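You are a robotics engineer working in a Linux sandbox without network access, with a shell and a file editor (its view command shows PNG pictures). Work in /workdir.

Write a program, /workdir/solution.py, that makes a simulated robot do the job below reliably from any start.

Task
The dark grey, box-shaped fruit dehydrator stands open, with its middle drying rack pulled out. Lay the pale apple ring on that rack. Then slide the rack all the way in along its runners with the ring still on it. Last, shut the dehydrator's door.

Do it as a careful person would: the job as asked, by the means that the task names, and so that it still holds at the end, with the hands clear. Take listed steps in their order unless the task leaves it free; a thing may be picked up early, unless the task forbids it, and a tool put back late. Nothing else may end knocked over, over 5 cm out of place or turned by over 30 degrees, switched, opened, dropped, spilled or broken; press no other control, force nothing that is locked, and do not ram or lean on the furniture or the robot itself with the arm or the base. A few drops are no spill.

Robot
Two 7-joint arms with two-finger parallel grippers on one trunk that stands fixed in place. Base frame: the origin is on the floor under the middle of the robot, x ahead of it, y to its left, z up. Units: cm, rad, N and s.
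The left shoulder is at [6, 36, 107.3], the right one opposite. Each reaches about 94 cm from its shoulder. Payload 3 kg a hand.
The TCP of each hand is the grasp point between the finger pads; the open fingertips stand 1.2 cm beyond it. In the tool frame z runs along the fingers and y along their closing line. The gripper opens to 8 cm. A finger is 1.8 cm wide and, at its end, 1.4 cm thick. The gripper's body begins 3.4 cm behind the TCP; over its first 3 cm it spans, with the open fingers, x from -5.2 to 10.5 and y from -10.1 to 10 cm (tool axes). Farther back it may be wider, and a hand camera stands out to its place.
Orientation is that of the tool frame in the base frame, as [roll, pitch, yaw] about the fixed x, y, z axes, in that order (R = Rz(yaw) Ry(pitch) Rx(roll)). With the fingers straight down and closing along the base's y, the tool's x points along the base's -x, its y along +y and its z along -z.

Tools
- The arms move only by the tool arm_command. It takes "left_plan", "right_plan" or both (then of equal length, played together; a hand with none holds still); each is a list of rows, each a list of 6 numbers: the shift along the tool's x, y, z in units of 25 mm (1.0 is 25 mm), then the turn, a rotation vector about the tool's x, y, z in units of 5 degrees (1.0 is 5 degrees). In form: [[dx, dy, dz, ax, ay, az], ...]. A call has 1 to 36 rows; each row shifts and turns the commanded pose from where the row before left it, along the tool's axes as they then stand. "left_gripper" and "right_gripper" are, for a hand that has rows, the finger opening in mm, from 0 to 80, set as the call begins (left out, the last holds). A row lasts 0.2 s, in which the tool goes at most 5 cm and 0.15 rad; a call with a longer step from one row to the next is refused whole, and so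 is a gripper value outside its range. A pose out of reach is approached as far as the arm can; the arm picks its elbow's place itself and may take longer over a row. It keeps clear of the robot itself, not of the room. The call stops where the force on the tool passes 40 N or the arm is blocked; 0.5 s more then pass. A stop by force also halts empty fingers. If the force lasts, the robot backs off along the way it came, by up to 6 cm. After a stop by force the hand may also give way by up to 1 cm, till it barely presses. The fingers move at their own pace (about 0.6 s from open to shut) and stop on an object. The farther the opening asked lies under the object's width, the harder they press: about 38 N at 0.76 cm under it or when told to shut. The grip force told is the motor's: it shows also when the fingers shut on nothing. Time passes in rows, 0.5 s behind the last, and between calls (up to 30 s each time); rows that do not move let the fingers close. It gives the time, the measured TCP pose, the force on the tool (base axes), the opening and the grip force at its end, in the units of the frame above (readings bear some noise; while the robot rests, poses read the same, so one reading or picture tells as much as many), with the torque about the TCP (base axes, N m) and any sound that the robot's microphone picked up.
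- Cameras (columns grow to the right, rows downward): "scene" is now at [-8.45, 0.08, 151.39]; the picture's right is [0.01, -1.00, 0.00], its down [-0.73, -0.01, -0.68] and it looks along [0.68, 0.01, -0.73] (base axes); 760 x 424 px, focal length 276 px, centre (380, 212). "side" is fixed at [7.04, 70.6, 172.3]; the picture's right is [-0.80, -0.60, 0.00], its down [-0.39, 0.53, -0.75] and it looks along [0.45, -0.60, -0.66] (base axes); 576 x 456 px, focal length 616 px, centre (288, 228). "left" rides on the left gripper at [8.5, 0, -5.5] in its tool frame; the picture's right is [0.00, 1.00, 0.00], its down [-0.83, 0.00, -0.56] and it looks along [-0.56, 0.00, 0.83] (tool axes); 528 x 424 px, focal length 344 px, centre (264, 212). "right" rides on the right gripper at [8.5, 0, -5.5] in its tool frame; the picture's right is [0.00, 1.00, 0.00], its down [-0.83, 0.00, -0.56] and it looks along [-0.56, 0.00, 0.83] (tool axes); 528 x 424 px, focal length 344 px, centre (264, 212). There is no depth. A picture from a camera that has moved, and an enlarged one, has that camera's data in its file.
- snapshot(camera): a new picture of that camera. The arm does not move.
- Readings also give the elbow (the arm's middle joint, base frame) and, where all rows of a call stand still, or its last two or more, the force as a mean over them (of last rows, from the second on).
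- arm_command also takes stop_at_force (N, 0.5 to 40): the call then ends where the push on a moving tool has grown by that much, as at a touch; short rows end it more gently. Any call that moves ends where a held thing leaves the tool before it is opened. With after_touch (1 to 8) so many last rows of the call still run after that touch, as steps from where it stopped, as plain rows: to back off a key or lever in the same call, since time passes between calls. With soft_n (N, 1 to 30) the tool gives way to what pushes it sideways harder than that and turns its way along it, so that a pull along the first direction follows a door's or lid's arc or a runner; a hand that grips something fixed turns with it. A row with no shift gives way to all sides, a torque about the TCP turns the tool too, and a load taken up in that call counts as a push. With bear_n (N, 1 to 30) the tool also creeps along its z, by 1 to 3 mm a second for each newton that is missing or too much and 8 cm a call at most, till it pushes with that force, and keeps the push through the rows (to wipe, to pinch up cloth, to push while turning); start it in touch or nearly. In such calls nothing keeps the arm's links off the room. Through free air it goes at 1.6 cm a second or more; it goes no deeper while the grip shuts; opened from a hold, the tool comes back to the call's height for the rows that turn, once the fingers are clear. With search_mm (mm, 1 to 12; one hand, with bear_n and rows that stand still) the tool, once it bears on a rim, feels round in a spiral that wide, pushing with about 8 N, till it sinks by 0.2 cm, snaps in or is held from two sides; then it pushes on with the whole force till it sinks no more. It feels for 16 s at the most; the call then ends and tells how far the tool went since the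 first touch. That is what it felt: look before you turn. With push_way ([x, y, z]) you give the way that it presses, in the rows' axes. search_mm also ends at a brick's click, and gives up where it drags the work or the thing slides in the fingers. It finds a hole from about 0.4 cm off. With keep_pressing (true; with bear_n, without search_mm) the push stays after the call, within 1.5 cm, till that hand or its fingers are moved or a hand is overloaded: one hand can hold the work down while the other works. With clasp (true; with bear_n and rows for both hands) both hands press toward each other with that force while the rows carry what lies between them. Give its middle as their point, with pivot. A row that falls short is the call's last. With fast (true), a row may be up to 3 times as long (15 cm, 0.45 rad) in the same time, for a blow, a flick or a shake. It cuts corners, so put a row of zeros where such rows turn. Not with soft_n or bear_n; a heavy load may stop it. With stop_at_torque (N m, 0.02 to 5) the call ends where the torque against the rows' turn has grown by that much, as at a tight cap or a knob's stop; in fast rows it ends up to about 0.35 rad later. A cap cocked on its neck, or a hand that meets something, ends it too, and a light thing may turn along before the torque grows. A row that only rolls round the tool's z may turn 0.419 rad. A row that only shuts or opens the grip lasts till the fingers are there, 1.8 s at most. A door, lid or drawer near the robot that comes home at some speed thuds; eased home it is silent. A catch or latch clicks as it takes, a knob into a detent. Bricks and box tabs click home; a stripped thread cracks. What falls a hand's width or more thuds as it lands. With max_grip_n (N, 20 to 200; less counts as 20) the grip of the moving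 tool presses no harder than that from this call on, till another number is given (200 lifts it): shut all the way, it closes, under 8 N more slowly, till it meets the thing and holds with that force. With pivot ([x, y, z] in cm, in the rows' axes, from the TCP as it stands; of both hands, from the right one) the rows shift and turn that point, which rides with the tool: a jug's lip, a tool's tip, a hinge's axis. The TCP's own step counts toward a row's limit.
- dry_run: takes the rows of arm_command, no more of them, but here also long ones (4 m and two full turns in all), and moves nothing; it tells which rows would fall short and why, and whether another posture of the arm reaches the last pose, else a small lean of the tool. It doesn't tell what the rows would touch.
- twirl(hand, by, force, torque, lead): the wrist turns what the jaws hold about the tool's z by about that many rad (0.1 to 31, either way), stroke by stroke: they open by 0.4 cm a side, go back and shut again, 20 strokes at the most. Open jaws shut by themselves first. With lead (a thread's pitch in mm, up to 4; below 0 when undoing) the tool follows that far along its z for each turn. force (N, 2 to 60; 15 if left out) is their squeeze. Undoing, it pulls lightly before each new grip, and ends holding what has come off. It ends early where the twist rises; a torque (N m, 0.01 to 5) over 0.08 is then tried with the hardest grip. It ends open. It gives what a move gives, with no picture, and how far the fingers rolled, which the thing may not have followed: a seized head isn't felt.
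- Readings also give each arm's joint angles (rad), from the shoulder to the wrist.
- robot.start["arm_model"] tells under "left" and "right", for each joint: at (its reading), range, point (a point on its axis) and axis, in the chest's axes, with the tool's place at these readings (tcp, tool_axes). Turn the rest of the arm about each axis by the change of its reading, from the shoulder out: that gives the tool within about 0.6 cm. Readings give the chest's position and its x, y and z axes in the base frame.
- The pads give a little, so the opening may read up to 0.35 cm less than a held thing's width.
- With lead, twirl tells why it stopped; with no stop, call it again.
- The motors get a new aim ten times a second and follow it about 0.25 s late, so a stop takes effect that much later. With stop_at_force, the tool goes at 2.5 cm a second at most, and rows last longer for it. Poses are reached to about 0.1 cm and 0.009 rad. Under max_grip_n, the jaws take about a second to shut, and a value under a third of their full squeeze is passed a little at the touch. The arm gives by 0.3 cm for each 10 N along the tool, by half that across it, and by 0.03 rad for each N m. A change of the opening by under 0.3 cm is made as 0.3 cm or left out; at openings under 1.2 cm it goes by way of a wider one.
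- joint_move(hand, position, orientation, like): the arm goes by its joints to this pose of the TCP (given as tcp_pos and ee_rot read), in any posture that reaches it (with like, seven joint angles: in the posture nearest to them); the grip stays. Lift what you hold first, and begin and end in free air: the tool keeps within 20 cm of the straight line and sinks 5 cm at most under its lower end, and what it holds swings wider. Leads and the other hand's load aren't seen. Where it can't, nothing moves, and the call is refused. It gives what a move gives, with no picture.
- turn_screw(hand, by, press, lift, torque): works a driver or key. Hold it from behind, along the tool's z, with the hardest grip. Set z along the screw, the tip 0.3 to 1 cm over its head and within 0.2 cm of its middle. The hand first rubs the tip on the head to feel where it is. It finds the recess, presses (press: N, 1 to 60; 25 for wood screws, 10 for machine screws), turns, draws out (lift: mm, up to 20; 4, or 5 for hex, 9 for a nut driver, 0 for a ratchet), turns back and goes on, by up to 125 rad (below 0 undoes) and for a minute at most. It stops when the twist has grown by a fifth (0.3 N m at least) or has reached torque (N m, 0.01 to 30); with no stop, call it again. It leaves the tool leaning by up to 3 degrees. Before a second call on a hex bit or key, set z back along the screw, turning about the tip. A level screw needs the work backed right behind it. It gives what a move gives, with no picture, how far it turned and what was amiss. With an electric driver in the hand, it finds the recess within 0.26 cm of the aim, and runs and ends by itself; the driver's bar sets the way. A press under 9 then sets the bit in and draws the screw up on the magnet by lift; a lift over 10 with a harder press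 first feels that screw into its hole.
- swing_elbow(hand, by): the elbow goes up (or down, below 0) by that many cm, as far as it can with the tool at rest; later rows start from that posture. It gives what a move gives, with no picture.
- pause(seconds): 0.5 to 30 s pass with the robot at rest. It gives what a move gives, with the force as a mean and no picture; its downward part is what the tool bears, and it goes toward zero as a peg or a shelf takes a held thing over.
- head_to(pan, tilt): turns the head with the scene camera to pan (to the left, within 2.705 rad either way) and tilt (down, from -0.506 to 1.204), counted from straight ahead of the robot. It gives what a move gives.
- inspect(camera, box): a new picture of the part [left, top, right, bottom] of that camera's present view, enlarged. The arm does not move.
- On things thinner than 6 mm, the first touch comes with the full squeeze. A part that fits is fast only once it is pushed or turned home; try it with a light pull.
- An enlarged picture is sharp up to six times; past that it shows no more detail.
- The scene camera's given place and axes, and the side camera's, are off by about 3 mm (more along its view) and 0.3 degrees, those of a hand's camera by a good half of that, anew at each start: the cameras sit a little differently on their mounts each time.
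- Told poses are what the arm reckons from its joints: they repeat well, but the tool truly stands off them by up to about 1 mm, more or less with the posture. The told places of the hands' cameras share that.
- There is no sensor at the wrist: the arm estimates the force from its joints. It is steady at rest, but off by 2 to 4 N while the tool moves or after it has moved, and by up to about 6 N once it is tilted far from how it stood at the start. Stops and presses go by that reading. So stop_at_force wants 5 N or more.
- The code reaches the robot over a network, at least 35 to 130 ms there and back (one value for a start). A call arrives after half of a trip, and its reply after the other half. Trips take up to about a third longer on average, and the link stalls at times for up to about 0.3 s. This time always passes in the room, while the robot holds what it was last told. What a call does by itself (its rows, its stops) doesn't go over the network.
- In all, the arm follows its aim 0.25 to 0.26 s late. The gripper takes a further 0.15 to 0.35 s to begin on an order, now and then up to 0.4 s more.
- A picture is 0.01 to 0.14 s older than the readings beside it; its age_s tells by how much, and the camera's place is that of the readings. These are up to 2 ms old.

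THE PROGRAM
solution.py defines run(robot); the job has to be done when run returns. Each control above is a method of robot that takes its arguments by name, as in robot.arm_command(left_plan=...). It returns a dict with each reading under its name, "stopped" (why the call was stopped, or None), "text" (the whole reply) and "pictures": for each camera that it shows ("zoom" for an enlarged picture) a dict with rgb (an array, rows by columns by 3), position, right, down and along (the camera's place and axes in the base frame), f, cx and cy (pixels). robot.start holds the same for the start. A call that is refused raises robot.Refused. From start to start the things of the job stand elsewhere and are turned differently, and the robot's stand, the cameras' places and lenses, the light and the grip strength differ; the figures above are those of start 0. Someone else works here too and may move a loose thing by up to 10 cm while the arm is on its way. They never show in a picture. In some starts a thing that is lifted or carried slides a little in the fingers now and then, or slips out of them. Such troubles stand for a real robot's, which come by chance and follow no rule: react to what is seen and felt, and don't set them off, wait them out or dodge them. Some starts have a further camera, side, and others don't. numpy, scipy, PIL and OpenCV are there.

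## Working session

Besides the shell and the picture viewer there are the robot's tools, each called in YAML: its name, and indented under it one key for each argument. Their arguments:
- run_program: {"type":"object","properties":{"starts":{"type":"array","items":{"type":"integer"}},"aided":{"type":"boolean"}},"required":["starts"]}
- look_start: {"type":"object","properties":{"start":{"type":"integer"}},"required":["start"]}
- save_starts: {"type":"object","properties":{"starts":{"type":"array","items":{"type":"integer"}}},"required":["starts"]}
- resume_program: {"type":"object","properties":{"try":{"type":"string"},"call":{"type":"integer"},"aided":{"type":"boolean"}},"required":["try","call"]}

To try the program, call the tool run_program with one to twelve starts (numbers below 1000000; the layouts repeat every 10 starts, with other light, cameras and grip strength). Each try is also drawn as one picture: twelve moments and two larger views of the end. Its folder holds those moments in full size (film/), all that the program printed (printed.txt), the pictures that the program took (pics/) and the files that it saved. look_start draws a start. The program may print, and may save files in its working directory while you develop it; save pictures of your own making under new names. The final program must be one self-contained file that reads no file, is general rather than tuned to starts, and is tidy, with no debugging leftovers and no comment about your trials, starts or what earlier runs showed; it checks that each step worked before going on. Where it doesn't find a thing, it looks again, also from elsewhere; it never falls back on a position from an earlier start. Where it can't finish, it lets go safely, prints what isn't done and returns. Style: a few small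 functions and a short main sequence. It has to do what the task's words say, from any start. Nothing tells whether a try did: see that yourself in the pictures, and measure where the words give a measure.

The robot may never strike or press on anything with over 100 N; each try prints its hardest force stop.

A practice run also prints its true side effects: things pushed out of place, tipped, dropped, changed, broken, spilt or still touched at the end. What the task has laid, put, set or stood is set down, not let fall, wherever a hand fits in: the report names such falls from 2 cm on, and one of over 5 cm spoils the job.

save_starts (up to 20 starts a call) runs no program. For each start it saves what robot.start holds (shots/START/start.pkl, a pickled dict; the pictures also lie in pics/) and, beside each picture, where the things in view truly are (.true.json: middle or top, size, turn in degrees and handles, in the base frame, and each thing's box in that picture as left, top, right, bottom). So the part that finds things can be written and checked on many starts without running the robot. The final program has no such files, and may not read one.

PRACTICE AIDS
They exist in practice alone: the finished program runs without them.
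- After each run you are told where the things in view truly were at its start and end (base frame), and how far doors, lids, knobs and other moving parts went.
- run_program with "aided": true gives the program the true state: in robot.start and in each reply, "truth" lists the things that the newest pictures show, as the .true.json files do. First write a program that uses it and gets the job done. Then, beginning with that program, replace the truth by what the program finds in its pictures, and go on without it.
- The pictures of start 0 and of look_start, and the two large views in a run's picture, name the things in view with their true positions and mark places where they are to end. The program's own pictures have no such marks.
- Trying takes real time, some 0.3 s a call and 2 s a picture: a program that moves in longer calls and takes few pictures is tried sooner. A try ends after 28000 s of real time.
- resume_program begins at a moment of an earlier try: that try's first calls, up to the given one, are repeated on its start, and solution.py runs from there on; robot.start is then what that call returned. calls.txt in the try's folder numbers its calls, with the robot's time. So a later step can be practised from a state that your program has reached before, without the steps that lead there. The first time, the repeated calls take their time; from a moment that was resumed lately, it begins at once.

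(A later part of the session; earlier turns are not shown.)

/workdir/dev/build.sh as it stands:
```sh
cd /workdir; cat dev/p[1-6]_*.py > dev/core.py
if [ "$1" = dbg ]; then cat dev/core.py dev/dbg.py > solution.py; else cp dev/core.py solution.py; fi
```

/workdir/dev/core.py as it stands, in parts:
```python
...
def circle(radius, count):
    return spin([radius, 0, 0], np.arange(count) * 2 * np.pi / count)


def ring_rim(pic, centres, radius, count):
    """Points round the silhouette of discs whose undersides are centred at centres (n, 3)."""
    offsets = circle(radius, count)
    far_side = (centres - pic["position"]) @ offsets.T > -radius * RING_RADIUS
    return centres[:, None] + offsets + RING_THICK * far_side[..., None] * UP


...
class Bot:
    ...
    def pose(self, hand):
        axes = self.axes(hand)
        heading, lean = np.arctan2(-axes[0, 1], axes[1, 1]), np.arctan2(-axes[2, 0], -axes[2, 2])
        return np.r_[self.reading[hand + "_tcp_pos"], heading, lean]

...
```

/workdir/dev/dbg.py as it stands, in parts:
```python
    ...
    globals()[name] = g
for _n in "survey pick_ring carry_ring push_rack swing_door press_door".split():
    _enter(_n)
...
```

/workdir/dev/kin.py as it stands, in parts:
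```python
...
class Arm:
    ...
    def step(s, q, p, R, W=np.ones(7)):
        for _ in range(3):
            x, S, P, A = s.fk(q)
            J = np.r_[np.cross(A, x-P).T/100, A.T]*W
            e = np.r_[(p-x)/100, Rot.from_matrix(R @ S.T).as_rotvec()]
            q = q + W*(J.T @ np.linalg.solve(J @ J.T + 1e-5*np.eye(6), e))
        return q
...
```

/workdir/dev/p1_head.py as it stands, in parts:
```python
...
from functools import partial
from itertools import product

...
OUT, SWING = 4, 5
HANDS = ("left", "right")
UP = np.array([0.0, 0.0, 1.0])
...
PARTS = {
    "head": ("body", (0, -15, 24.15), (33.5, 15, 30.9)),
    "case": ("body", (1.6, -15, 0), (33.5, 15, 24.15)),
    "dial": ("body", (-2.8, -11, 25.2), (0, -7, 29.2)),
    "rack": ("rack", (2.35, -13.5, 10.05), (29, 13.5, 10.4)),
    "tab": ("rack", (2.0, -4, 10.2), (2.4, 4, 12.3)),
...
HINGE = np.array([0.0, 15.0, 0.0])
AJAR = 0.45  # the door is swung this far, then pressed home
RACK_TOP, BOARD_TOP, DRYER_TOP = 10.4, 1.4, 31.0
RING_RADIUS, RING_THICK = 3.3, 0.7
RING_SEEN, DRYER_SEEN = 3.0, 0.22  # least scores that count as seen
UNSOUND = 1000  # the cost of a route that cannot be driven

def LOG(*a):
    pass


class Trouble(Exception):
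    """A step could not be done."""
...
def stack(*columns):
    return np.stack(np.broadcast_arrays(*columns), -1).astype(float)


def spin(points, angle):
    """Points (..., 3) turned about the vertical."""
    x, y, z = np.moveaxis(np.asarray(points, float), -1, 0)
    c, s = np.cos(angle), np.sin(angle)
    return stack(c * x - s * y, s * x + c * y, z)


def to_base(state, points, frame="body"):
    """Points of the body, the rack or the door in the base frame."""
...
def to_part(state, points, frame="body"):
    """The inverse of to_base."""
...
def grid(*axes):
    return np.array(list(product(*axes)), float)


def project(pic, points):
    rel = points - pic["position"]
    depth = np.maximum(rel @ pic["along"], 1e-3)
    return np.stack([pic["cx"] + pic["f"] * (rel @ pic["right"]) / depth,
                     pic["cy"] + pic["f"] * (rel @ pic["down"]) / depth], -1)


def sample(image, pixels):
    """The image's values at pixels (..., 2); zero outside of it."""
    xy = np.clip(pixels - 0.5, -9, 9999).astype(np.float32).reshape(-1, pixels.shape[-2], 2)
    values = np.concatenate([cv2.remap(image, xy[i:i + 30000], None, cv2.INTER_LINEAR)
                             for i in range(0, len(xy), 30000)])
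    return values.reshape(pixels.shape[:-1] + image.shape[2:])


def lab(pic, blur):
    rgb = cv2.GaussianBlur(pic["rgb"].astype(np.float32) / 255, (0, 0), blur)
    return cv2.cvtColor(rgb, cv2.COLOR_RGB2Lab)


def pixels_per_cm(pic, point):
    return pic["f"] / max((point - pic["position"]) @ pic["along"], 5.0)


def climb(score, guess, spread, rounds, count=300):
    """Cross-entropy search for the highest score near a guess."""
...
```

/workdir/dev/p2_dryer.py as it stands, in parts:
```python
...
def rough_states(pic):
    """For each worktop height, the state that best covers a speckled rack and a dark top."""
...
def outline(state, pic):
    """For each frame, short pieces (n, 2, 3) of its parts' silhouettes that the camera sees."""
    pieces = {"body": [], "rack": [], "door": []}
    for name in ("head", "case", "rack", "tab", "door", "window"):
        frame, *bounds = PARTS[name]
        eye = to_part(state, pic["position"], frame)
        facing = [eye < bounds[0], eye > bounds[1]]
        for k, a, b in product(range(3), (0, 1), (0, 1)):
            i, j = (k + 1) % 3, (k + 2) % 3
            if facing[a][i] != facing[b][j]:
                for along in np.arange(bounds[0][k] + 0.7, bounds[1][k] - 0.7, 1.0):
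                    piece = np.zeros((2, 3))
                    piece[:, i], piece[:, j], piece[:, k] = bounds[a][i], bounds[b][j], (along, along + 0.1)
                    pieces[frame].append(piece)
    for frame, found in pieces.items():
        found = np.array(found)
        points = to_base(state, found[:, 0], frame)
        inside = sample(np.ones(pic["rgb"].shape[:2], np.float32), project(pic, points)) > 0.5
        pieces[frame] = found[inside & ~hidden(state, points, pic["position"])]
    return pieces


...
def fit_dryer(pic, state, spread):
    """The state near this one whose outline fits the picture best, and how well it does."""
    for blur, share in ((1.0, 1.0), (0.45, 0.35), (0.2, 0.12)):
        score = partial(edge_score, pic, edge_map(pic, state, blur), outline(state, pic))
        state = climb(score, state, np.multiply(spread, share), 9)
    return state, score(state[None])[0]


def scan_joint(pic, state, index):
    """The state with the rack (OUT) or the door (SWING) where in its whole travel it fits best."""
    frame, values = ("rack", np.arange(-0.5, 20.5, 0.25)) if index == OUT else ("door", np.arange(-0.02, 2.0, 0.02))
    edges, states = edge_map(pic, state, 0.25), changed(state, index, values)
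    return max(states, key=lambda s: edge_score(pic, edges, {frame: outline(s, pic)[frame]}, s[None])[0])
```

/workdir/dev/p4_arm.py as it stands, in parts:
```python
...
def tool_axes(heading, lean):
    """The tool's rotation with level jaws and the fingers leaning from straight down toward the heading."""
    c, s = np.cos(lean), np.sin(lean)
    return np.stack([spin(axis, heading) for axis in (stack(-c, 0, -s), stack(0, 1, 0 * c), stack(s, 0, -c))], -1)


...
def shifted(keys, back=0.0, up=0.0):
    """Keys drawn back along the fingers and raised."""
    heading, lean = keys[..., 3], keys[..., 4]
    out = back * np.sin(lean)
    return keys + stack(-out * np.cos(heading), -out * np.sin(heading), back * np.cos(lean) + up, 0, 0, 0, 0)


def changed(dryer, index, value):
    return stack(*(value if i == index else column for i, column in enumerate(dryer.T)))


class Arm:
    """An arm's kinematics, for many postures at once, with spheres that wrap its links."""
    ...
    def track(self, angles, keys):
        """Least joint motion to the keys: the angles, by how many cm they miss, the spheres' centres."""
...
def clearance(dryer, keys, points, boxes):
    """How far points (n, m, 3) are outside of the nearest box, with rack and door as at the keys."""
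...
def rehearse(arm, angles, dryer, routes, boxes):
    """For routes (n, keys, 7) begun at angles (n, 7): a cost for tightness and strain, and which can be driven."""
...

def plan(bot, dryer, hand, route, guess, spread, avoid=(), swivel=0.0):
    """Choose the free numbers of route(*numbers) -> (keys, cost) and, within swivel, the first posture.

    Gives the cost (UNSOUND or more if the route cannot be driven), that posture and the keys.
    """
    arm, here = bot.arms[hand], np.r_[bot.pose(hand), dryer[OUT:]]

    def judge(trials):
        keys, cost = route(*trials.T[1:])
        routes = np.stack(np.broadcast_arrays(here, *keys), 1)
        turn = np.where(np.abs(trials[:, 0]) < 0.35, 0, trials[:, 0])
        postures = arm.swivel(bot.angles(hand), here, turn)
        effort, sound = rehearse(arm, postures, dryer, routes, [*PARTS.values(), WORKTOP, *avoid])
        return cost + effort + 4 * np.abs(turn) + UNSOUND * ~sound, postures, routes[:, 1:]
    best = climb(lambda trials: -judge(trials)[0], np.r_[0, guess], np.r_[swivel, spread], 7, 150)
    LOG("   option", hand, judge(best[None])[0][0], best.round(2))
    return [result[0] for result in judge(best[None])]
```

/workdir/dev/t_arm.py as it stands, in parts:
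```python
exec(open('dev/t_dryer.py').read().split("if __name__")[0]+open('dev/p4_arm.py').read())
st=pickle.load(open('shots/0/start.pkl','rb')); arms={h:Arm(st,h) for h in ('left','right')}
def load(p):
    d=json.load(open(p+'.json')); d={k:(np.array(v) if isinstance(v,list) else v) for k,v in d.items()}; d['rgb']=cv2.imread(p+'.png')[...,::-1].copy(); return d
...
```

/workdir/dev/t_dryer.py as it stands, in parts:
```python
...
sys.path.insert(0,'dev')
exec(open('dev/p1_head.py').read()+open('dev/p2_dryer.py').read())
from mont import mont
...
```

```bash
cd /workdir; cat > dev/t_ring2.py <<'E'
import pickle,sys,numpy as np,glob,json
sys.path.insert(0,'dev'); import core as C
np.set_printoptions(suppress=True,linewidth=220,precision=1)
def conv(p): return {a:np.array(b) for a,b in p.items() if a in('rgb','position','right','down','along','f','cx','cy')}
S=[]
for i in range(10):
    P=pickle.load(open(f'runs/003_start{i}/pics.pkl','rb')); t=P['truth']; d=np.array([*t['O'][:2],86,t['yaw'],18,np.radians(110)])
    for k in ('wide','ringfar','ringabove','front'): S.append((f'{k}{i}',conv(P[k]),d,np.array(t['ring'])))
    for j in (i,i+10):
        st=pickle.load(open(f'shots/{j}/start.pkl','rb'))
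        for k in ('scene','left'): S.append((f's{k}{j}',conv(st['pictures'][k]),d,np.array(t['ring'])))
d=np.array([58.66,-4.89,85.74,0,0,1.92])
for n in (49,52,54,56,65):
    S.append((f'in{n}',conv(list(pickle.load(open(f'runs/006_start0/pic{n:03d}.pkl','rb')).values())[0]),d,np.array([65.8,-2.5,96.7])))
def ringness(pic,colour,centres,w,floor):
    def at(points): return C.sample(colour,C.project(pic,points))
    tops=centres[:,None]+C.RING_THICK*C.UP
    flesh=at(tops+np.r_[C.circle(2.6,12),C.circle(1.7,6)]); mean=flesh.mean(1,keepdims=True); out=[]
    R=at(C.ring_rim(pic,centres,4.0,16))-mean; H=at(tops+C.circle(.35,4))-mean
    light,red,yellow=mean[:,0].T
    pale=(light>25)&(yellow>.1*light)&(yellow<.55*light)&(red<.3*yellow)
    for w_,fl in zip(w,floor):
        W=np.array([w_,1,1],np.float32)
        un=np.linalg.norm((flesh-mean)*W,axis=2).mean(1); rim=np.sort(np.linalg.norm(R*W,axis=2))[:,3]; hole=np.linalg.norm(H*W,axis=2).max(1)
        out.append(pale*np.minimum(rim,1.5*hole)/(un+fl(light)+1e-6))
    return np.array(out).T
V=[(1,lambda L:2),(.5,lambda L:2),(.5,lambda L:L/50),(.3,lambda L:L/60)]
res=[]
for name,pic,dryer,ring in S:
    g=C.grid; places=[g(np.arange(-14,36,.4),np.arange(-75,76,.4),[0,1.4]),g(np.arange(-dryer[4],30-dryer[4],.4),np.arange(-14,14.1,.4),[10.4]),g(np.arange(0,34,.4),np.arange(-15,15.1,.4),[31])]
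    c=C.to_base(dryer,np.concatenate(places)); px=C.project(pic,c); ok=((px>0)&(px<pic['rgb'].shape[1::-1])).all(1); c=c[ok]; px=px[ok]
    col=C.lab(pic,.8); s=np.concatenate([ringness(pic,col,c[i:i+20000],*zip(*V)) for i in range(0,len(c),20000)])
    u=C.project(pic,ring[None])[0]; near=np.linalg.norm(px-u,axis=1)<3*C.pixels_per_cm(pic,ring)
    T=s[near].max(0) if near.any() else np.zeros(len(V)); Fa=s[~near].max(0); res.append((name,T,Fa))
T=np.array([r[1] for r in res]); Fa=np.array([r[2] for r in res])
print('false max',Fa.max(0),'p90',np.percentile(Fa,90,axis=0))
for n,t,f in res:
    if 1.2<t[0]<5.5 : print(n,t,f)
for k in range(len(V)): print(k,[(res[i][0],round(float(Fa[i,k]),1)) for i in np.argsort(-Fa[:,k])[:4]])
E
python3 dev/t_ring2.py
```

```text
false max [2.4 2.  2.7 2.7] p90 [1.9 1.6 2.2 2.2]
sscene3 [3.3 2.8 3.2 2.6] [1.2 1.1 1.3 1.3]
ringfar5 [4.9 4.8 5.3 5.2] [1.8 1.6 1.7 1.5]
ringabove5 [4.9 4.8 5.4 5.7] [0.5 0.6 0.6 0.8]
sleft5 [4.8 4.4 4.6 4.2] [1.3 1.2 1.3 1.4]
ringabove6 [5.4 5.4 5.7 5.5] [0.6 0.7 0.7 0.6]
front9 [1.4 1.8 1.8 2. ] [2.1 1.6 2.2 2.2]
in49 [1.9 1.7 2.4 2.2] [1.5 1.4 1.5 1.5]
in52 [2.6 3.  4.  4.2] [2.1 1.8 2.7 2.7]
in54 [2.9 2.6 4.3 4.5] [1.2 1.2 1.3 1.3]
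in56 [2.6 2.8 3.7 4.1] [1.9 1.7 2.5 2.6]
in65 [2.8 2.9 3.9 4.5] [2.4 1.7 2.5 2.7]
0 [('in65', 2.4), ('front3', 2.2), ('sleft9', 2.1), ('in52', 2.1)]
1 [('sleft9', 2.0), ('in52', 1.8), ('front0', 1.8), ('front2', 1.7)]
2 [('front0', 2.7), ('front3', 2.7), ('in52', 2.7), ('in56', 2.5)]
3 [('in52', 2.7), ('front3', 2.7), ('in65', 2.7), ('in56', 2.6)]
```

```bash
cd /workdir; cat > dev/p3_ring.py <<'E'


# ---------------------------------------------------------------- seeing the ring

def circle(radius, count):
    return spin([radius, 0, 0], np.arange(count) * 2 * np.pi / count)


def ring_rim(pic, centres, radius, count):
    """Points round the silhouette of discs whose undersides are centred at centres (n, 3)."""
    offsets = circle(radius, count)
    far_side = (centres - pic["position"]) @ offsets.T > -radius * RING_RADIUS
    return centres[:, None] + offsets + RING_THICK * far_side[..., None] * UP


def ringness(pic, centres):
    """How much each place looks like an evenly pale yellow disc with a hole."""
    colour = lab(pic, 0.8)
    tops = centres[:, None] + RING_THICK * UP
    flesh, rim, hole = (sample(colour, project(pic, points)) for points in (
        tops + np.r_[circle(2.6, 12), circle(1.7, 6)], ring_rim(pic, centres, 4.0, 16), tops + circle(0.35, 4)))
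    light, red, yellow = flesh.mean(1).T
    pale = (light > 18) & (yellow > 0.1 * light) & (yellow < 0.55 * light) & (red < 0.3 * yellow)
    flesh, rim, hole = [np.linalg.norm((part - flesh.mean(1, keepdims=True)) * [0.5, 1, 1], axis=2)
                        for part in (flesh, rim, hole)]
    return pale * np.minimum(np.sort(rim)[:, 3], 1.5 * hole.max(1)) / (flesh.mean(1) + light / 60 + 0.2)


def fit_ring(pic, centre):
    """The ring's place from its rim. From close by, its size tells its distance too."""
    view = (centre - pic["position"]) / np.linalg.norm(centre - pic["position"])
    axes = np.array([[1, 0, 0], [0, 1, 0], 3 * view * (pixels_per_cm(pic, centre) > 8)])
    for blur, spread in ((0.25, 0.4), (0.07, 0.15)):
        colour = lab(pic, max(blur * pixels_per_cm(pic, centre), 0.6))

        def score(shifts):
            inner, outer = (sample(colour, project(pic, ring_rim(pic, centre + shifts @ axes, radius, 48)))
                            for radius in (RING_RADIUS - blur - 0.05, RING_RADIUS + blur + 0.05))
            return np.sqrt(np.linalg.norm(inner - outer, axis=2)).mean(1)
        centre = centre + climb(score, np.zeros(3), [spread] * 3, 8) @ axes
    return centre


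def find_ring(pic, dryer):
    """The middle of the ring's underside, or None. It may lie on the table, board, rack or dehydrator."""
    places = [grid(np.arange(-14, 36, 0.4), np.arange(-75, 76, 0.4), [0, BOARD_TOP]),
              grid(np.arange(2, 28, 0.4) - dryer[OUT], np.arange(-14, 14.1, 0.4), [RACK_TOP]),
              grid(np.arange(0, 34, 0.4), np.arange(-15, 15.1, 0.4), [DRYER_TOP])]
    centres = to_base(dryer, np.concatenate(places))
    score = np.concatenate([ringness(pic, part) for part in np.array_split(centres, 6)])
    score *= in_view(pic, centres)
    return fit_ring(pic, centres[score.argmax()]) if score.max() > RING_SEEN else None


def ring_on_rack(pic, dryer):
    """Whether the picture shows the ring on the rack, clear of its edges and its tab."""
    centres = to_base(dryer, grid(np.arange(6, 24, 0.3), np.arange(-9, 9.1, 0.3), [RACK_TOP]), "rack")
    LOG("on_rack", ringness(pic, centres).max())
    return ringness(pic, centres).max() > 0.75 * RING_SEEN
E
python3 - <<'E'
s=open('dev/p1_head.py').read()
s=s.replace('''def sample(''','''def in_view(pic, points):
    pixels = project(pic, points)
    return ((pixels > 0) & (pixels < pic["rgb"].shape[1::-1])).all(-1)


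def sample(''').replace("RING_SEEN, DRYER_SEEN = 3.0,","RING_SEEN, DRYER_SEEN = 3.1,")
open('dev/p1_head.py','w').write(s)
s=open('dev/p2_dryer.py').read()
s=s.replace('''        inside = sample(np.ones(pic["rgb"].shape[:2], np.float32), project(pic, points)) > 0.5
        pieces[frame] = found[inside & ~hidden''','''        pieces[frame] = found[in_view(pic, points) & ~hidden''')
open('dev/p2_dryer.py','w').write(s)

s=open('dev/p4_arm.py').read()
s=s.replace("def plan(bot, dryer, hand,","def plan(bot, hand,").replace("arm, here = bot.arms[hand], np.r_[bot.pose(hand), dryer[OUT:]]","arm, here = bot.arms[hand], bot.key(hand)").replace("rehearse(arm, postures, dryer, routes","rehearse(arm, postures, bot.dryer, routes")
open('dev/p4_arm.py','w').write(s)
E
cat > dev/p5_bot.py <<'E'


# ---------------------------------------------------------------- driving the robot

class Bot:
    """The robot with its latest readings and the latest state of the dehydrator."""

    def __init__(self, robot):
        self.robot, self.reading, self.dryer = robot, robot.start, None
        self.arms = {hand: Arm(robot.start, hand) for hand in HANDS}

    def angles(self, hand):
        return np.array(self.reading[hand + "_joint angles"])

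    def gap(self, hand):
        return self.reading[hand + "_finger_gap"]

    def axes(self, hand):
        return Rotation.from_euler("xyz", self.reading[hand + "_ee_rot"]).as_matrix()

    def key(self, hand):
        axes = self.axes(hand)
        heading, lean = np.arctan2(-axes[0, 1], axes[1, 1]), np.arctan2(-axes[2, 0], -axes[2, 2])
        joints = (0, 0) if self.dryer is None else self.dryer[OUT:]
        return np.r_[self.reading[hand + "_tcp_pos"], heading, lean, joints]

    def command(self, hand, rows, **options):
        self.reading = self.robot.arm_command(**{hand + "_plan": rows}, **options)
        return not self.reading["stopped"]

    def follow(self, hand, keys, step=2.5, **options):
        """Move through the keys at step cm a row. False if the move was stopped or fell short."""
        poses = [self.key(hand)]
        for goal in keys:
            way = goal - poses[-1]
            count = int(np.ceil(max(np.linalg.norm(way[:3]) / step, np.linalg.norm(way[3:5]) / 0.09, 1)))
            poses += list(np.linspace(poses[-1], goal, count + 1)[1:])
        poses = np.array(poses)
        axes = np.r_[[self.axes(hand)], tool_axes(poses[1:, 3], poses[1:, 4])]
        shifts = np.einsum("nij,ni->nj", axes[:-1], np.diff(poses[:, :3], axis=0))
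        turns = Rotation.from_matrix(axes[:-1].transpose(0, 2, 1) @ axes[1:]).as_rotvec(degrees=True)
        rows = np.c_[shifts / 2.5, turns / 5].tolist()
        done = all(self.command(hand, rows[i:i + 36], **options) for i in range(0, len(rows), 36))
        return done and np.linalg.norm((self.key(hand) - poses[-1])[:3]) < 1.5

    def move(self, hand, keys, step=2.5, **options):
        if not self.follow(hand, keys, step, **options):
            raise Trouble(f"the {hand} hand did not get where it was sent")

    def touch(self, hand, goal, force, step):
        """Creep toward the goal. True if something was felt on the way."""
        self.follow(hand, [goal], step, stop_at_force=force)
        return bool(self.reading["stopped"])

    def jaws(self, hand, mm):
        """Open or shut the fingers gently."""
        if abs(self.gap(hand) - mm / 10) > 0.2:
            self.command(hand, [[0.0] * 6] * 6, max_grip_n=20, **{hand + "_gripper": mm})

    def take_posture(self, hand, angles):
        """Swing the elbow to about this posture of the present pose."""
        self.reading = self.robot.joint_move(hand=hand, position=list(self.reading[hand + "_tcp_pos"]),
                                             orientation=list(self.reading[hand + "_ee_rot"]), like=angles.tolist())

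    def picture(self, camera):
        return self.robot.snapshot(camera=camera)["pictures"][camera]


def park(bot):
    """Bring the hands high up to their own sides, out of the head camera's view."""
    for hand, side in zip(HANDS, (1, -1)):
        here = bot.key(hand)
        rest = np.r_[32, 50 * side, 130, 0, 0, here[5:]]

        def route(back, up):
            return [shifted(here, np.abs(back), np.abs(up)), rest], (back ** 2 + up ** 2) / 200
        if np.linalg.norm(here - rest) > 2:
            bot.move(hand, [rest] if bot.dryer is None else plan(bot, hand, route, [0, 0], [12, 12])[2], step=3)


def prepare(bot, route, guess, spread, avoid=()):
    """Park, plan the route for both hands and get the better one ready. Gives that hand and the keys."""
    park(bot)
    for swivel in (0.7, 0.0, 1.0, 0.0):
        plans = {hand: plan(bot, hand, route, guess, spread, avoid, swivel) for hand in HANDS}
        hand = min(plans, key=lambda name: plans[name][0])
        cost, posture, keys = plans[hand]
        if np.abs(posture - bot.angles(hand)).max() > 0.1:
            bot.take_posture(hand, posture)
        elif cost < UNSOUND:
            return hand, list(keys)
    raise Trouble("no arm has a clear way there")
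E
cat > dev/p6_steps.py <<'E'


# ---------------------------------------------------------------- looking for things

def head_picture(bot, pan):
    park(bot)
    bot.reading = bot.robot.head_to(pan=float(pan), tilt=0.7)
    return bot.picture("scene")


def hand_pictures(bot, points):
    """Pictures by either hand from about these points of the dehydrator's frame, as far as they are reached."""
    for point in points:
        def route(x, y, z, heading):
            view = key(bot.dryer, np.add(point, stack(x, y, z)), heading, 0.2)
            return [view], (x * x + y * y + z * z) / 8 + 8 * heading ** 2
        with suppress(Trouble):
            hand, keys = prepare(bot, route, [0, 0, 0, 0], [3, 3, 2, 0.2])
            bot.move(hand, keys, step=3, **{hand + "_gripper": 80})
            yield bot.picture(hand)


def survey(bot, joint=None):
    """Measure the dehydrator from close by; joint names a part that may be anywhere. Gives the picture."""
    for doubt, pic in enumerate(hand_pictures(bot, FRONT_VIEWS), 1):
        guess = bot.dryer if joint is None else scan_joint(pic, bot.dryer, joint)
        state, quality = fit_dryer(pic, guess, np.multiply([1, 1, 1, 0.03, 0.4, 0.02], doubt))
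        if quality > DRYER_SEEN:
            bot.dryer = state
            return pic
    raise Trouble("the dehydrator could not be made out from close by")


def find_dryer(bot):
    for pan in (0.0, 0.5, -0.5):
        pic = head_picture(bot, pan)
        fits = [fit_dryer(pic, state, [2, 2, 2, 0.08, 0.5, 0.08]) for state in rough_states(pic)]
        state, quality = max(fits, key=lambda fit: fit[1])
        if quality > DRYER_SEEN:
            bot.dryer = state
            return survey(bot)
    raise Trouble("the dehydrator was not found")


def table_pictures(bot):
    """Two rounds of pictures that may show the ring: from the head, then from over the table."""
    for _ in range(2):
        yield head_picture(bot, np.arctan2(*to_base(bot.dryer, 1.5 * HINGE)[1::-1]))
        yield from hand_pictures(bot, TABLE_VIEWS)


# ---------------------------------------------------------------- laying the ring

def ring_route(dryer, ring, blocked):
    """Keys: high over the ring, close over it, grasp, lifted, three across the door, over the rack, laid.

    The ring stays over the table or the rack as far as it can. Blocked headings are shunned.
    """
    x, y, z = to_part(dryer, ring)

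    def route(heading, lean, lay_heading, lay_x, lay_y, cross_x, cross_z, cross_lean):
        lean, lay_heading = lean.clip(0, 0.5), lay_heading.clip(-0.8, 0.8)
        lay_x, lay_y = lay_x.clip(8, 12), lay_y.clip(-6, 6)
        tip = 1.2 * np.cos(lean) + 0.9 * np.sin(lean)
        grasp = key(dryer, stack(x, y, z + tip), heading, lean)
        lay = key(dryer, stack(lay_x, lay_y, RACK_TOP + tip), lay_heading, lean, "rack")
        keys = [shifted(grasp, back=max(24 - z, 12)), shifted(grasp, back=8), grasp, shifted(grasp, up=4),
                key(dryer, stack(cross_x, y, np.maximum(cross_z, z + 5)), heading, cross_lean),
                key(dryer, stack(cross_x, np.minimum(y, 10), cross_z), lay_heading, cross_lean),
                key(dryer, stack(lay_x - 1, lay_y, cross_z - 3), lay_heading, cross_lean, "rack"),
                shifted(lay, up=3), lay]
        cost = 25 * lean ** 2 + 8 * (cross_lean - lean) ** 2 + (lay_y ** 2 + (cross_z - 27) ** 2) / 40
        cost += (cross_x + 2).clip(None, 0) ** 2 / 4
        return keys, cost + sum(40 * np.cos(grasp[:, 3] - other) ** 8 for other in blocked)
    return route


def close_in(bot, hand, keys, ring):
    """Come down over the ring, looking again at each stop. Gives the grasp key, or None if the ring is gone."""
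    high, close, grasp = keys
    drift = np.zeros(7)
    for stops in ([high], [close], [shifted(grasp, back=6), shifted(grasp, up=2)]):
        guard = {} if stops[0] is high else {"stop_at_force": 8}
        if not bot.follow(hand, stops + drift, **guard):
            return None
        seen = find_ring(bot.picture(hand), bot.dryer)
        if seen is None or np.linalg.norm((seen - ring)[:2] - drift[:2]) > (2 if guard else 3.5):
            return None
        drift[:3] = seen - ring
    return grasp + drift


def holding(bot, hand):
    return -0.9 < bot.gap(hand) - 2 * RING_RADIUS < 0.4


def grip_ring(bot, hand, grasp, blocked):
    """Feel for the surface under the ring and shut on its rim. A heading that doesn't get down is noted."""
    bot.move(hand, [shifted(grasp, up=1.8)], step=1)
    bot.touch(hand, shifted(grasp, up=-0.9), force=6, step=0.25)
    if bot.key(hand)[2] > grasp[2] + 0.55:
        blocked.append(grasp[3])
        return False
    bot.move(hand, [shifted(bot.key(hand), up=0.08)])
    bot.jaws(hand, 50)
    return holding(bot, hand)


def carry_ring(bot, hand, keys):
    """Take the ring through the keys and set it down at the last. False if it is lost or had to go back."""
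    trail = [bot.key(hand)]
    for stop in keys[:-1]:
        arrived = bot.follow(hand, [stop])
        if not holding(bot, hand):
            return False
        if not arrived:
            bot.follow(hand, trail[::-1], step=1)
            return False
        trail.append(stop)
    bot.touch(hand, shifted(keys[-1], up=-1.2), force=6, step=0.3)
    return holding(bot, hand)


def move_ring(bot, ring, blocked):
    """One try at bringing the ring to the rack. Gives whether it was set down, and the hand's last picture."""
    x, y, _ = to_part(bot.dryer, ring)
    clutter = ("body", (x + 3, y + 9, 0), (x + 60, y + 60, 32))  # other things may stand behind the ring
    hand, keys = prepare(bot, ring_route(bot.dryer, ring, blocked), [0, 0.15, -0.2, 8, 2, -4, 30, 0.3],
                         [0.7, 0.2, 0.4, 1, 2, 3, 3, 0.2], avoid=[clutter])
    bot.jaws(hand, 80)
    grasp = close_in(bot, hand, keys[:3], ring)
    laid = (grasp is not None and grip_ring(bot, hand, grasp, blocked)
            and carry_ring(bot, hand, [shifted(grasp, up=4), *keys[4:]]))
    bot.jaws(hand, 80)
    here = bot.key(hand)
    if here[2] < bot.dryer[2] + 20:
        bot.move(hand, [shifted(here, up=2), shifted(here, back=8, up=2)], step=1.5)
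    return laid, bot.picture(hand)


def lay_ring(bot):
    tries, blocked = 8, []
    for pic in table_pictures(bot):
        while tries and (ring := find_ring(pic, bot.dryer)) is not None:
            laid, pic = move_ring(bot, ring, blocked)
            if laid and ring_on_rack(pic, bot.dryer):
                return
            tries -= 1
        if not tries:
            raise Trouble("the apple ring could not be brought to the rack")
    raise Trouble("the apple ring was not found")


# ---------------------------------------------------------------- rack and door

def fingertip_reach(heading, lean):
    """How far the shut fingertips stand ahead of the TCP toward an upright face."""
    return (1.2 * np.sin(lean) + 0.9 * np.cos(lean)) * np.cos(heading) + 1.2 * np.abs(np.sin(heading))


def press_home(bot, hand, keys):
    """Push with shut fingers along keys: above, start, ..., near, home, back. True if a stop is felt at home."""
    above, start, *stroke, home, back = keys
    bot.move(hand, [above], step=3, **{hand + "_gripper": 0})
    bot.move(hand, [start], step=2)
    bot.follow(hand, stroke, stop_at_force=12)
    beyond = home + (home - back) * 1.5 / np.linalg.norm(home - back)
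    felt = bot.touch(hand, beyond, force=8, step=0.15) and np.linalg.norm((bot.key(hand) - home)[:3]) < 1.5
    bot.move(hand, [bot.key(hand) + back - home], step=1.5)
    return felt


def push_rack(bot):
    """Push the rack in by its tab. True if its stop was felt."""
    dryer = bot.dryer

    def route(heading, first_lean, last_lean):
        def at(out, gap, lean):
            point = stack(PARTS["tab"][1][0] - fingertip_reach(heading, lean) - gap, 0, 11.5)
            return key(changed(dryer, OUT, out), point, heading, lean, "rack")
        start, near = at(dryer[OUT], 3.5, first_lean.clip(0.5)), at(min(1.8, dryer[OUT]), 0, last_lean)
        keys = [shifted(start, up=16), start, near, at(0, 0, last_lean), at(0, 8, last_lean)]
        return keys, 10 * heading ** 2 + 4 * (first_lean - last_lean) ** 2
    felt = press_home(bot, *prepare(bot, route, [0, 0.9, 1.1], [0.2, 0.2, 0.12]))
    bot.dryer = changed(dryer, OUT, 0) if felt else dryer
    return felt


def slide_rack_in(bot):
    survey(bot)
    for _ in range(3):
        felt = push_rack(bot)
        pic = survey(bot, OUT)
        if felt and bot.dryer[OUT] < 0.8:
            if any(ring_on_rack(view, bot.dryer) for view in chain([pic], hand_pictures(bot, FRONT_VIEWS[::-1]))):
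                return
            raise Trouble("the apple ring is no longer seen on the rack")
    raise Trouble("the rack does not go all the way in")


def swing_door(bot):
    """Swing the door most of the way with the fingers hanging over its top edge."""
    dryer = bot.dryer

    def route(first, last, lean, radius):
        def at(share, gap):
            state = changed(dryer, SWING, dryer[SWING] + share * (AJAR - dryer[SWING]))
            point = stack(-1.3 - gap, -radius.clip(15, 26), 22)
            return key(state, point, first + share * (last - first) + state[SWING], lean, "door")
        arc = [at(share, 0) for share in np.linspace(0, 1, 7)]
        keys = [shifted(at(0, 4), up=10), at(0, 4), *arc, shifted(arc[-1], up=6)]
        return keys, 4 * lean ** 2 + (radius - 24) ** 2 / 30
    hand, (above, start, *arc, _) = prepare(bot, route, [0, 0, 0, 24], [0.7, 0.7, 0.15, 3])
    bot.move(hand, [above], step=3, **{hand + "_gripper": 0})
    bot.move(hand, [start], step=1.5)
    if bot.follow(hand, arc, stop_at_force=12):
        bot.dryer = changed(dryer, SWING, AJAR)
    bot.move(hand, [shifted(bot.key(hand), up=6)], step=1.5)


def press_door(bot):
    """Press the door shut by the face of its knob. True if its stop was felt."""
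    dryer = bot.dryer

    def route(heading, lean):
        def at(swing, gap):
            point = stack(PARTS["knob"][1][0] - fingertip_reach(heading, lean) - gap, -27, 11.9)
            return key(changed(dryer, SWING, swing), point, heading + swing / 2, lean, "door")
        start, near = at(dryer[SWING], 4), min(0.07, dryer[SWING])
        keys = [shifted(start, up=16), start, at((dryer[SWING] + near) / 2, 0), at(near, 0), at(0, 0), at(0, 6)]
        return keys, 20 * heading ** 2 + 10 * (lean - 0.8) ** 2
    felt = press_home(bot, *prepare(bot, route, [0, 0.8], [0.2, 0.15]))
    bot.dryer = changed(dryer, SWING, 0) if felt else dryer
    return felt


def shut_door(bot):
    for _ in range(5):
        felt = swing_door(bot) if bot.dryer[SWING] > AJAR + 0.25 else press_door(bot)
        survey(bot, SWING)
        if felt and bot.dryer[SWING] < 0.04:
            return
    raise Trouble("the door does not shut")


def run(robot):
    bot = Bot(robot)
    steps = [find_dryer, lay_ring, slide_rack_in, shut_door]
    try:
        while steps:
            steps[0](bot)
            steps.pop(0)
    except (Trouble, robot.Refused) as trouble:
        print(f"Not done: {', '.join(step.__name__ for step in steps)}: {trouble}")
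    with suppress(Trouble, robot.Refused):
        park(bot)
E
python3 - <<'E'
s=open('dev/p1_head.py').read()
s=s.replace("from itertools import product","from itertools import chain, product")
s=s.replace("UNSOUND = 1000","FRONT_VIEWS = [(-30, -5, 44), (-32, -10, 42), (-24, 0, 38)]  # where a hand looks from\nTABLE_VIEWS = [(-12, 38, 38), (-14, 58, 40), (-24, 0, 38), (-12, -36, 38), (0, 32, 40)]\nUNSOUND = 1000")
open('dev/p1_head.py','w').write(s)
s=open('dev/dbg.py').read()
s=s.replace("survey pick_ring carry_ring","survey close_in grip_ring carry_ring")
open('dev/dbg.py','w').write(s)
E
cat > dev/fake.py <<'E'
"""Kinematic stand-in: perception replaced by truth, contacts by simple rules."""
import pickle, sys, time, numpy as np
sys.path.insert(0,'dev'); import core as C
from scipy.spatial.transform import Rotation as Rot
np.set_printoptions(suppress=True,linewidth=220,precision=2)
class Fake:
    Refused=KeyError
    def __init__(s,start):
        s.start=start; s.arms={h:C.Arm(start,h) for h in C.HANDS}; s.r={k:v for k,v in start.items() if k!='pictures'}; s.miss=0
    def arm_command(s,**k):
        h='left' if 'left_plan' in k else 'right'; p=np.array(s.r[h+'_tcp_pos']); R=Rot.from_euler('xyz',s.r[h+'_ee_rot']).as_matrix(); q=np.array([s.r[h+'_joint angles']])
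        for row in np.array(k[h+'_plan']):
            assert np.linalg.norm(row[:3])*2.5<=5 and np.radians(5*np.linalg.norm(row[3:]))<=.15
            p=p+R@row[:3]*2.5; R=R@Rot.from_rotvec(np.radians(5*row[3:])).as_matrix()
            key=np.r_[p,np.arctan2(-R[0,1],R[1,1]),np.arctan2(-R[2,0],-R[2,2])]
            q,e,_=s.arms[h].track(q,key[None]); s.miss=max(s.miss,e[0])
        s.r=dict(s.r); s.r[h+'_tcp_pos']=list(p); s.r[h+'_ee_rot']=list(Rot.from_matrix(R).as_euler('xyz')); s.r[h+'_joint angles']=list(q[0]); s.r['stopped']=None
        if h+'_gripper' in k: g=k[h+'_gripper']; s.r[h+'_finger_gap']=6.3 if g==50 else g/10
        return s.r
    def joint_move(s,hand,position,orientation,like):
        s.r=dict(s.r); s.r[hand+'_joint angles']=like; return s.r
    def snapshot(s,camera): return {'pictures':{camera:None}}
    def head_to(s,**k): return s.r
PLAN=C.prepare
def trial(start,state,ring,verbose=True,only=None):
    f=Fake(start); W={'ring':C.to_base(state,np.array(ring,float))}; out=[]
    C.rough_states=lambda p:[state]; C.scan_joint=lambda p,d,j:d; C.fit_dryer=lambda p,d,s:(d,1)
    C.find_ring=lambda p,d:W['ring']; C.ring_on_rack=lambda p,d:True
    def touch(s,hand,goal,force,step=0):
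        k=np.array(goal); here=s.key(hand)
        if k[2]<here[2]-1: k[2]+=1
        else: k[:3]-=1.5*(k[:3]-here[:3])/np.linalg.norm(k[:3]-here[:3])
        s.follow(hand,[k]); return True
    C.Bot.touch=touch; opts=[]; C.LOG=lambda *a:opts.append('%s%.0f(%.1f)'%(a[1][0],a[2],a[3][0]))
    def prepare(bot,route,guess,spread,avoid=()):
        dryer=bot.dryer; C.park(bot); out.extend('PARK'+o for o in opts if float(o[1:o.index('(')])>=1000)
        t=time.time(); opts.clear(); name=route.__qualname__.split('.')[0]
        try: hand,keys=PLAN(bot,route,guess,spread,avoid)
        except C.Trouble:
            out.append('\n  FAIL %s %s'%(name,opts)); opts.clear(); raise
        arm=bot.arms[hand]; q=np.array([bot.reading[hand+'_joint angles']]); K=[bot.key(hand)]+keys; room=[];fing=[];j5=0
        for a,b in zip(K,K[1:]):
            m=[]
            for k in np.linspace(a,b,25)[1:]:
                q,e,S=arm.track(q,k[None]); m.append(C.clearance(dryer,k[None],S,[*C.PARTS.values(),C.WORKTOP])[0]-arm.radii); j5=max(j5,abs(q[0,4]))
            m=np.min(m,0); room.append(m[:-1].min()); fing.append(m[-1:].min())
        L=lambda k:np.r_[C.to_part(dryer,k[:3]),np.degrees([k[3]-dryer[3],k[4]])].round().astype(int)
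        if name=='hand_pictures': out.append('%s%s:%.0f'%(name[0],hand[0],min(room+fing)))
        elif only is None or name in only: out.append('\n   %s %s room %.1f(k%d) j5 %.1f %s t%.0f '%(name[:5],hand[0]+','.join(opts),min(room),np.argmin(room),j5,' '.join(str(L(keys[i])) for i in {'ring_route':(2,5,-1),'push_rack':(1,3),'swing_door':(2,8),'press_door':(4,)}[name]),time.time()-t))
        opts.clear(); return hand,keys
    C.prepare=prepare; t=time.time()
    C.run(f)
    print(np.r_[state[:2],np.degrees(state[3])],ring,'miss %.1f'%f.miss,'%.0fs'%(time.time()-t),' '.join(out),flush=True)
if __name__=='__main__':
    for i in map(int,sys.argv[1:]):
        t=pickle.load(open(f'runs/003_start{i%10}/pics.pkl','rb'))['truth']; s=np.array([*t['O'][:2],86,t['yaw'],18,np.radians(110)])
        trial(pickle.load(open(f'shots/{i}/start.pkl','rb')),s,(C.to_part(s,t['ring'])-[0,0,.3]).round(1),only=['ring_route'])
E
sh dev/build.sh dbg; export OMP_NUM_THREADS=1; (python3 dev/fake.py 1 6 0  > /tmp/a.txt 2>&1 &  python3 dev/fake.py 9 8 5 > /tmp/b.txt 2>&1; wait); cat /tmp/a.txt /tmp/b.txt
```

```text
[ 73.5 -25.   -0. ] [ 3.5 50.8  1.4] miss 0.0 45s hr:20 
   ring_ ll13(0.1),r2274(0.2) room 2.1(k8) j5 0.4 [ 4 51  3 42 13] [ -3  10  30 -20  27] [-10   3  12 -20  13] t8  hr:20 hr:20 hr:20 hr:30
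[69.61 20.19 45.  ] [ 3.5 35.   1.4] miss 0.0 43s hr:27 
   ring_ ll13(-0.1),r1438(0.6) room 2.1(k8) j5 0.4 [ 4 35  3 39  7] [-3 10 32 -3 11] [-10  -1  12  -3   7] t7  hr:27 hr:27 hr:27 hr:27
[58.5 -5.  -0. ] [ 3.5 47.3  1.4] miss 0.0 41s hr:11 
   ring_ ll12(0.3),r2664(0.4) room 2.2(k8) j5 0.2 [ 4 47  3 40  5] [-3 10 30 -2 15] [-10   1  12  -2   5] t8  hr:11 hr:11 hr:11 hr:11
[ 73.5 -25.   -0. ] [10.5 42.   1.4] miss 0.0 49s hr:21 
   ring_ ll14(0.1),r2068(-0.3) room 2.0(k8) j5 0.4 [10 42  3 35 14] [ -3  10  30 -21  27] [-10   3  12 -21  14] t8  hr:21 hr:21 hr:21 hr:30
[69.61 13.09 45.  ] [10.6 42.   1.4] miss 0.0 42s hr:28 
   ring_ ll13(-0.2),r2370(-0.5) room 2.1(k8) j5 0.4 [11 42  3 39  6] [-3 10 31 -5 15] [-10   1  12  -5   6] t8  hr:28 hr:29 hr:27 hr:29
[58.5 10.  -0. ] [ 3.5 31.1  1.4] miss 0.0 52s hl:8 
   ring_ ll17(1.0),r2292(-0.5),l12(0.0),r2324(0.0) room 2.1(k8) j5 1.2 [ 4 31  3 38  7] [-3 10 32 -4  6] [-10   0  12  -4   7] t14  hl:18 hl:18 hl:16 hl:16
```

run_program:
  starts: [0,1]

```text
start 0: the program ran to its end; ended at 209 s after 59 calls; force stops 0; side effects: none; picture: runs/007_start0/film.png
truly, at the start (base frame, cm): apple ring middle [62.0, 42.3, 87.7], turned 180.0 degrees; middle drying tray top [55.0, -5.0, 96.4], turned -180.0 degrees; middle drying tray middle [56.3, -5.0, 96.2], slid to 18.0 (shut 0.0, open 20.0); dehydrator door middle [43.9, 14.5, 98.0], turned to 110.0 degrees (shut 0.0, open 110.0); dehydrator dial middle [57.4, -14.0, 113.2], turned to 0.0 degrees (shut 0.0, open 150.0); apple ring board middle [62.0, 45.3, 86.7], turned 180.0 degrees; top drying tray middle [74.3, -5.0, 103.2], slid to 0.0 (shut 0.0, open 20.0); fruit dehydrator middle [75.2, -5.0, 101.5], turned -90.0 degrees
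truly, at the end (base frame, cm): apple ring middle [65.9, -3.9, 96.7], turned 155.0 degrees; middle drying tray top [73.0, -5.0, 96.4], turned -180.0 degrees; middle drying tray middle [74.3, -5.0, 96.2], slid to 0.0 (shut 0.0, open 20.0); dehydrator door middle [43.9, 14.5, 98.0], turned to 110.0 degrees (shut 0.0, open 110.0)
truly, parts that move: middle drying tray slides from 0 (shut) to 200 (open) mm: 180 at the start, -0 to 180 on the way, 0 at the end; dehydrator door turns from 0 (shut) to 110 (open) degrees: 110 at the start, 110 to 110 on the way, 110 at the end; dehydrator dial turns from 0 (shut) to 150 (open) degrees: 0 at the start, 0 to 0 on the way, 0 at the end; top drying tray slides from 0 (shut) to 200 (open) mm: 0 at the start, 0 to 0 on the way, 0 at the end; steriliser thermostat turns from 0 (shut) to 160 (open) degrees: 0 at the start, 0 to 0 on the way, 0 at the end; bottom drying tray slides from 0 (shut) to 200 (open) mm: 0 at the start, 0 to 0 on the way, 0 at the end
Not done: slide_rack_in, shut_door: the rack does not go all the way in

start 1: the program ran to its end; ended at 210 s after 61 calls; force stops 0; side effects: none; picture: runs/007_start1/film.png
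truly, at the start (base frame, cm): apple ring middle [77.0, 25.8, 87.7], turned 180.0 degrees; middle drying tray top [70.0, -25.0, 96.4], turned -180.0 degrees; middle drying tray middle [71.3, -25.0, 96.2], slid to 18.0 (shut 0.0, open 20.0); dehydrator door middle [58.9, -5.5, 98.0], turned to 110.0 degrees (shut 0.0, open 110.0); dehydrator dial middle [72.4, -34.0, 113.2], turned to 0.0 degrees (shut 0.0, open 150.0)
truly, at the end (base frame, cm): apple ring middle [86.5, -18.4, 96.7], turned 129.0 degrees; middle drying tray top [88.0, -25.0, 96.4], turned -180.0 degrees; middle drying tray middle [89.3, -25.0, 96.2], slid to 0.0 (shut 0.0, open 20.0); dehydrator door middle [58.9, -5.5, 98.0], turned to 110.0 degrees (shut 0.0, open 110.0)
truly, parts that move: middle drying tray slides from 0 (shut) to 200 (open) mm: 180 at the start, -0 to 180 on the way, 0 at the end; dehydrator door turns from 0 (shut) to 110 (open) degrees: 110 at the start, 110 to 110 on the way, 110 at the end; dehydrator dial turns from 0 (shut) to 150 (open) degrees: 0 at the start, 0 to 0 on the way, 0 at the end; steriliser thermostat turns from 0 (shut) to 160 (open) degrees: 0 at the start, 0 to 0 on the way, 0 at the end; top drying tray slides from 0 (shut) to 200 (open) mm: 0 at the start, 0 to 0 on the way, 0 at the end; bottom drying tray slides from 0 (shut) to 200 (open) mm: 0 at the start, 0 to 0 on the way, 0 at the end
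Not done: slide_rack_in, shut_door: the apple ring is no longer seen on the rack
```

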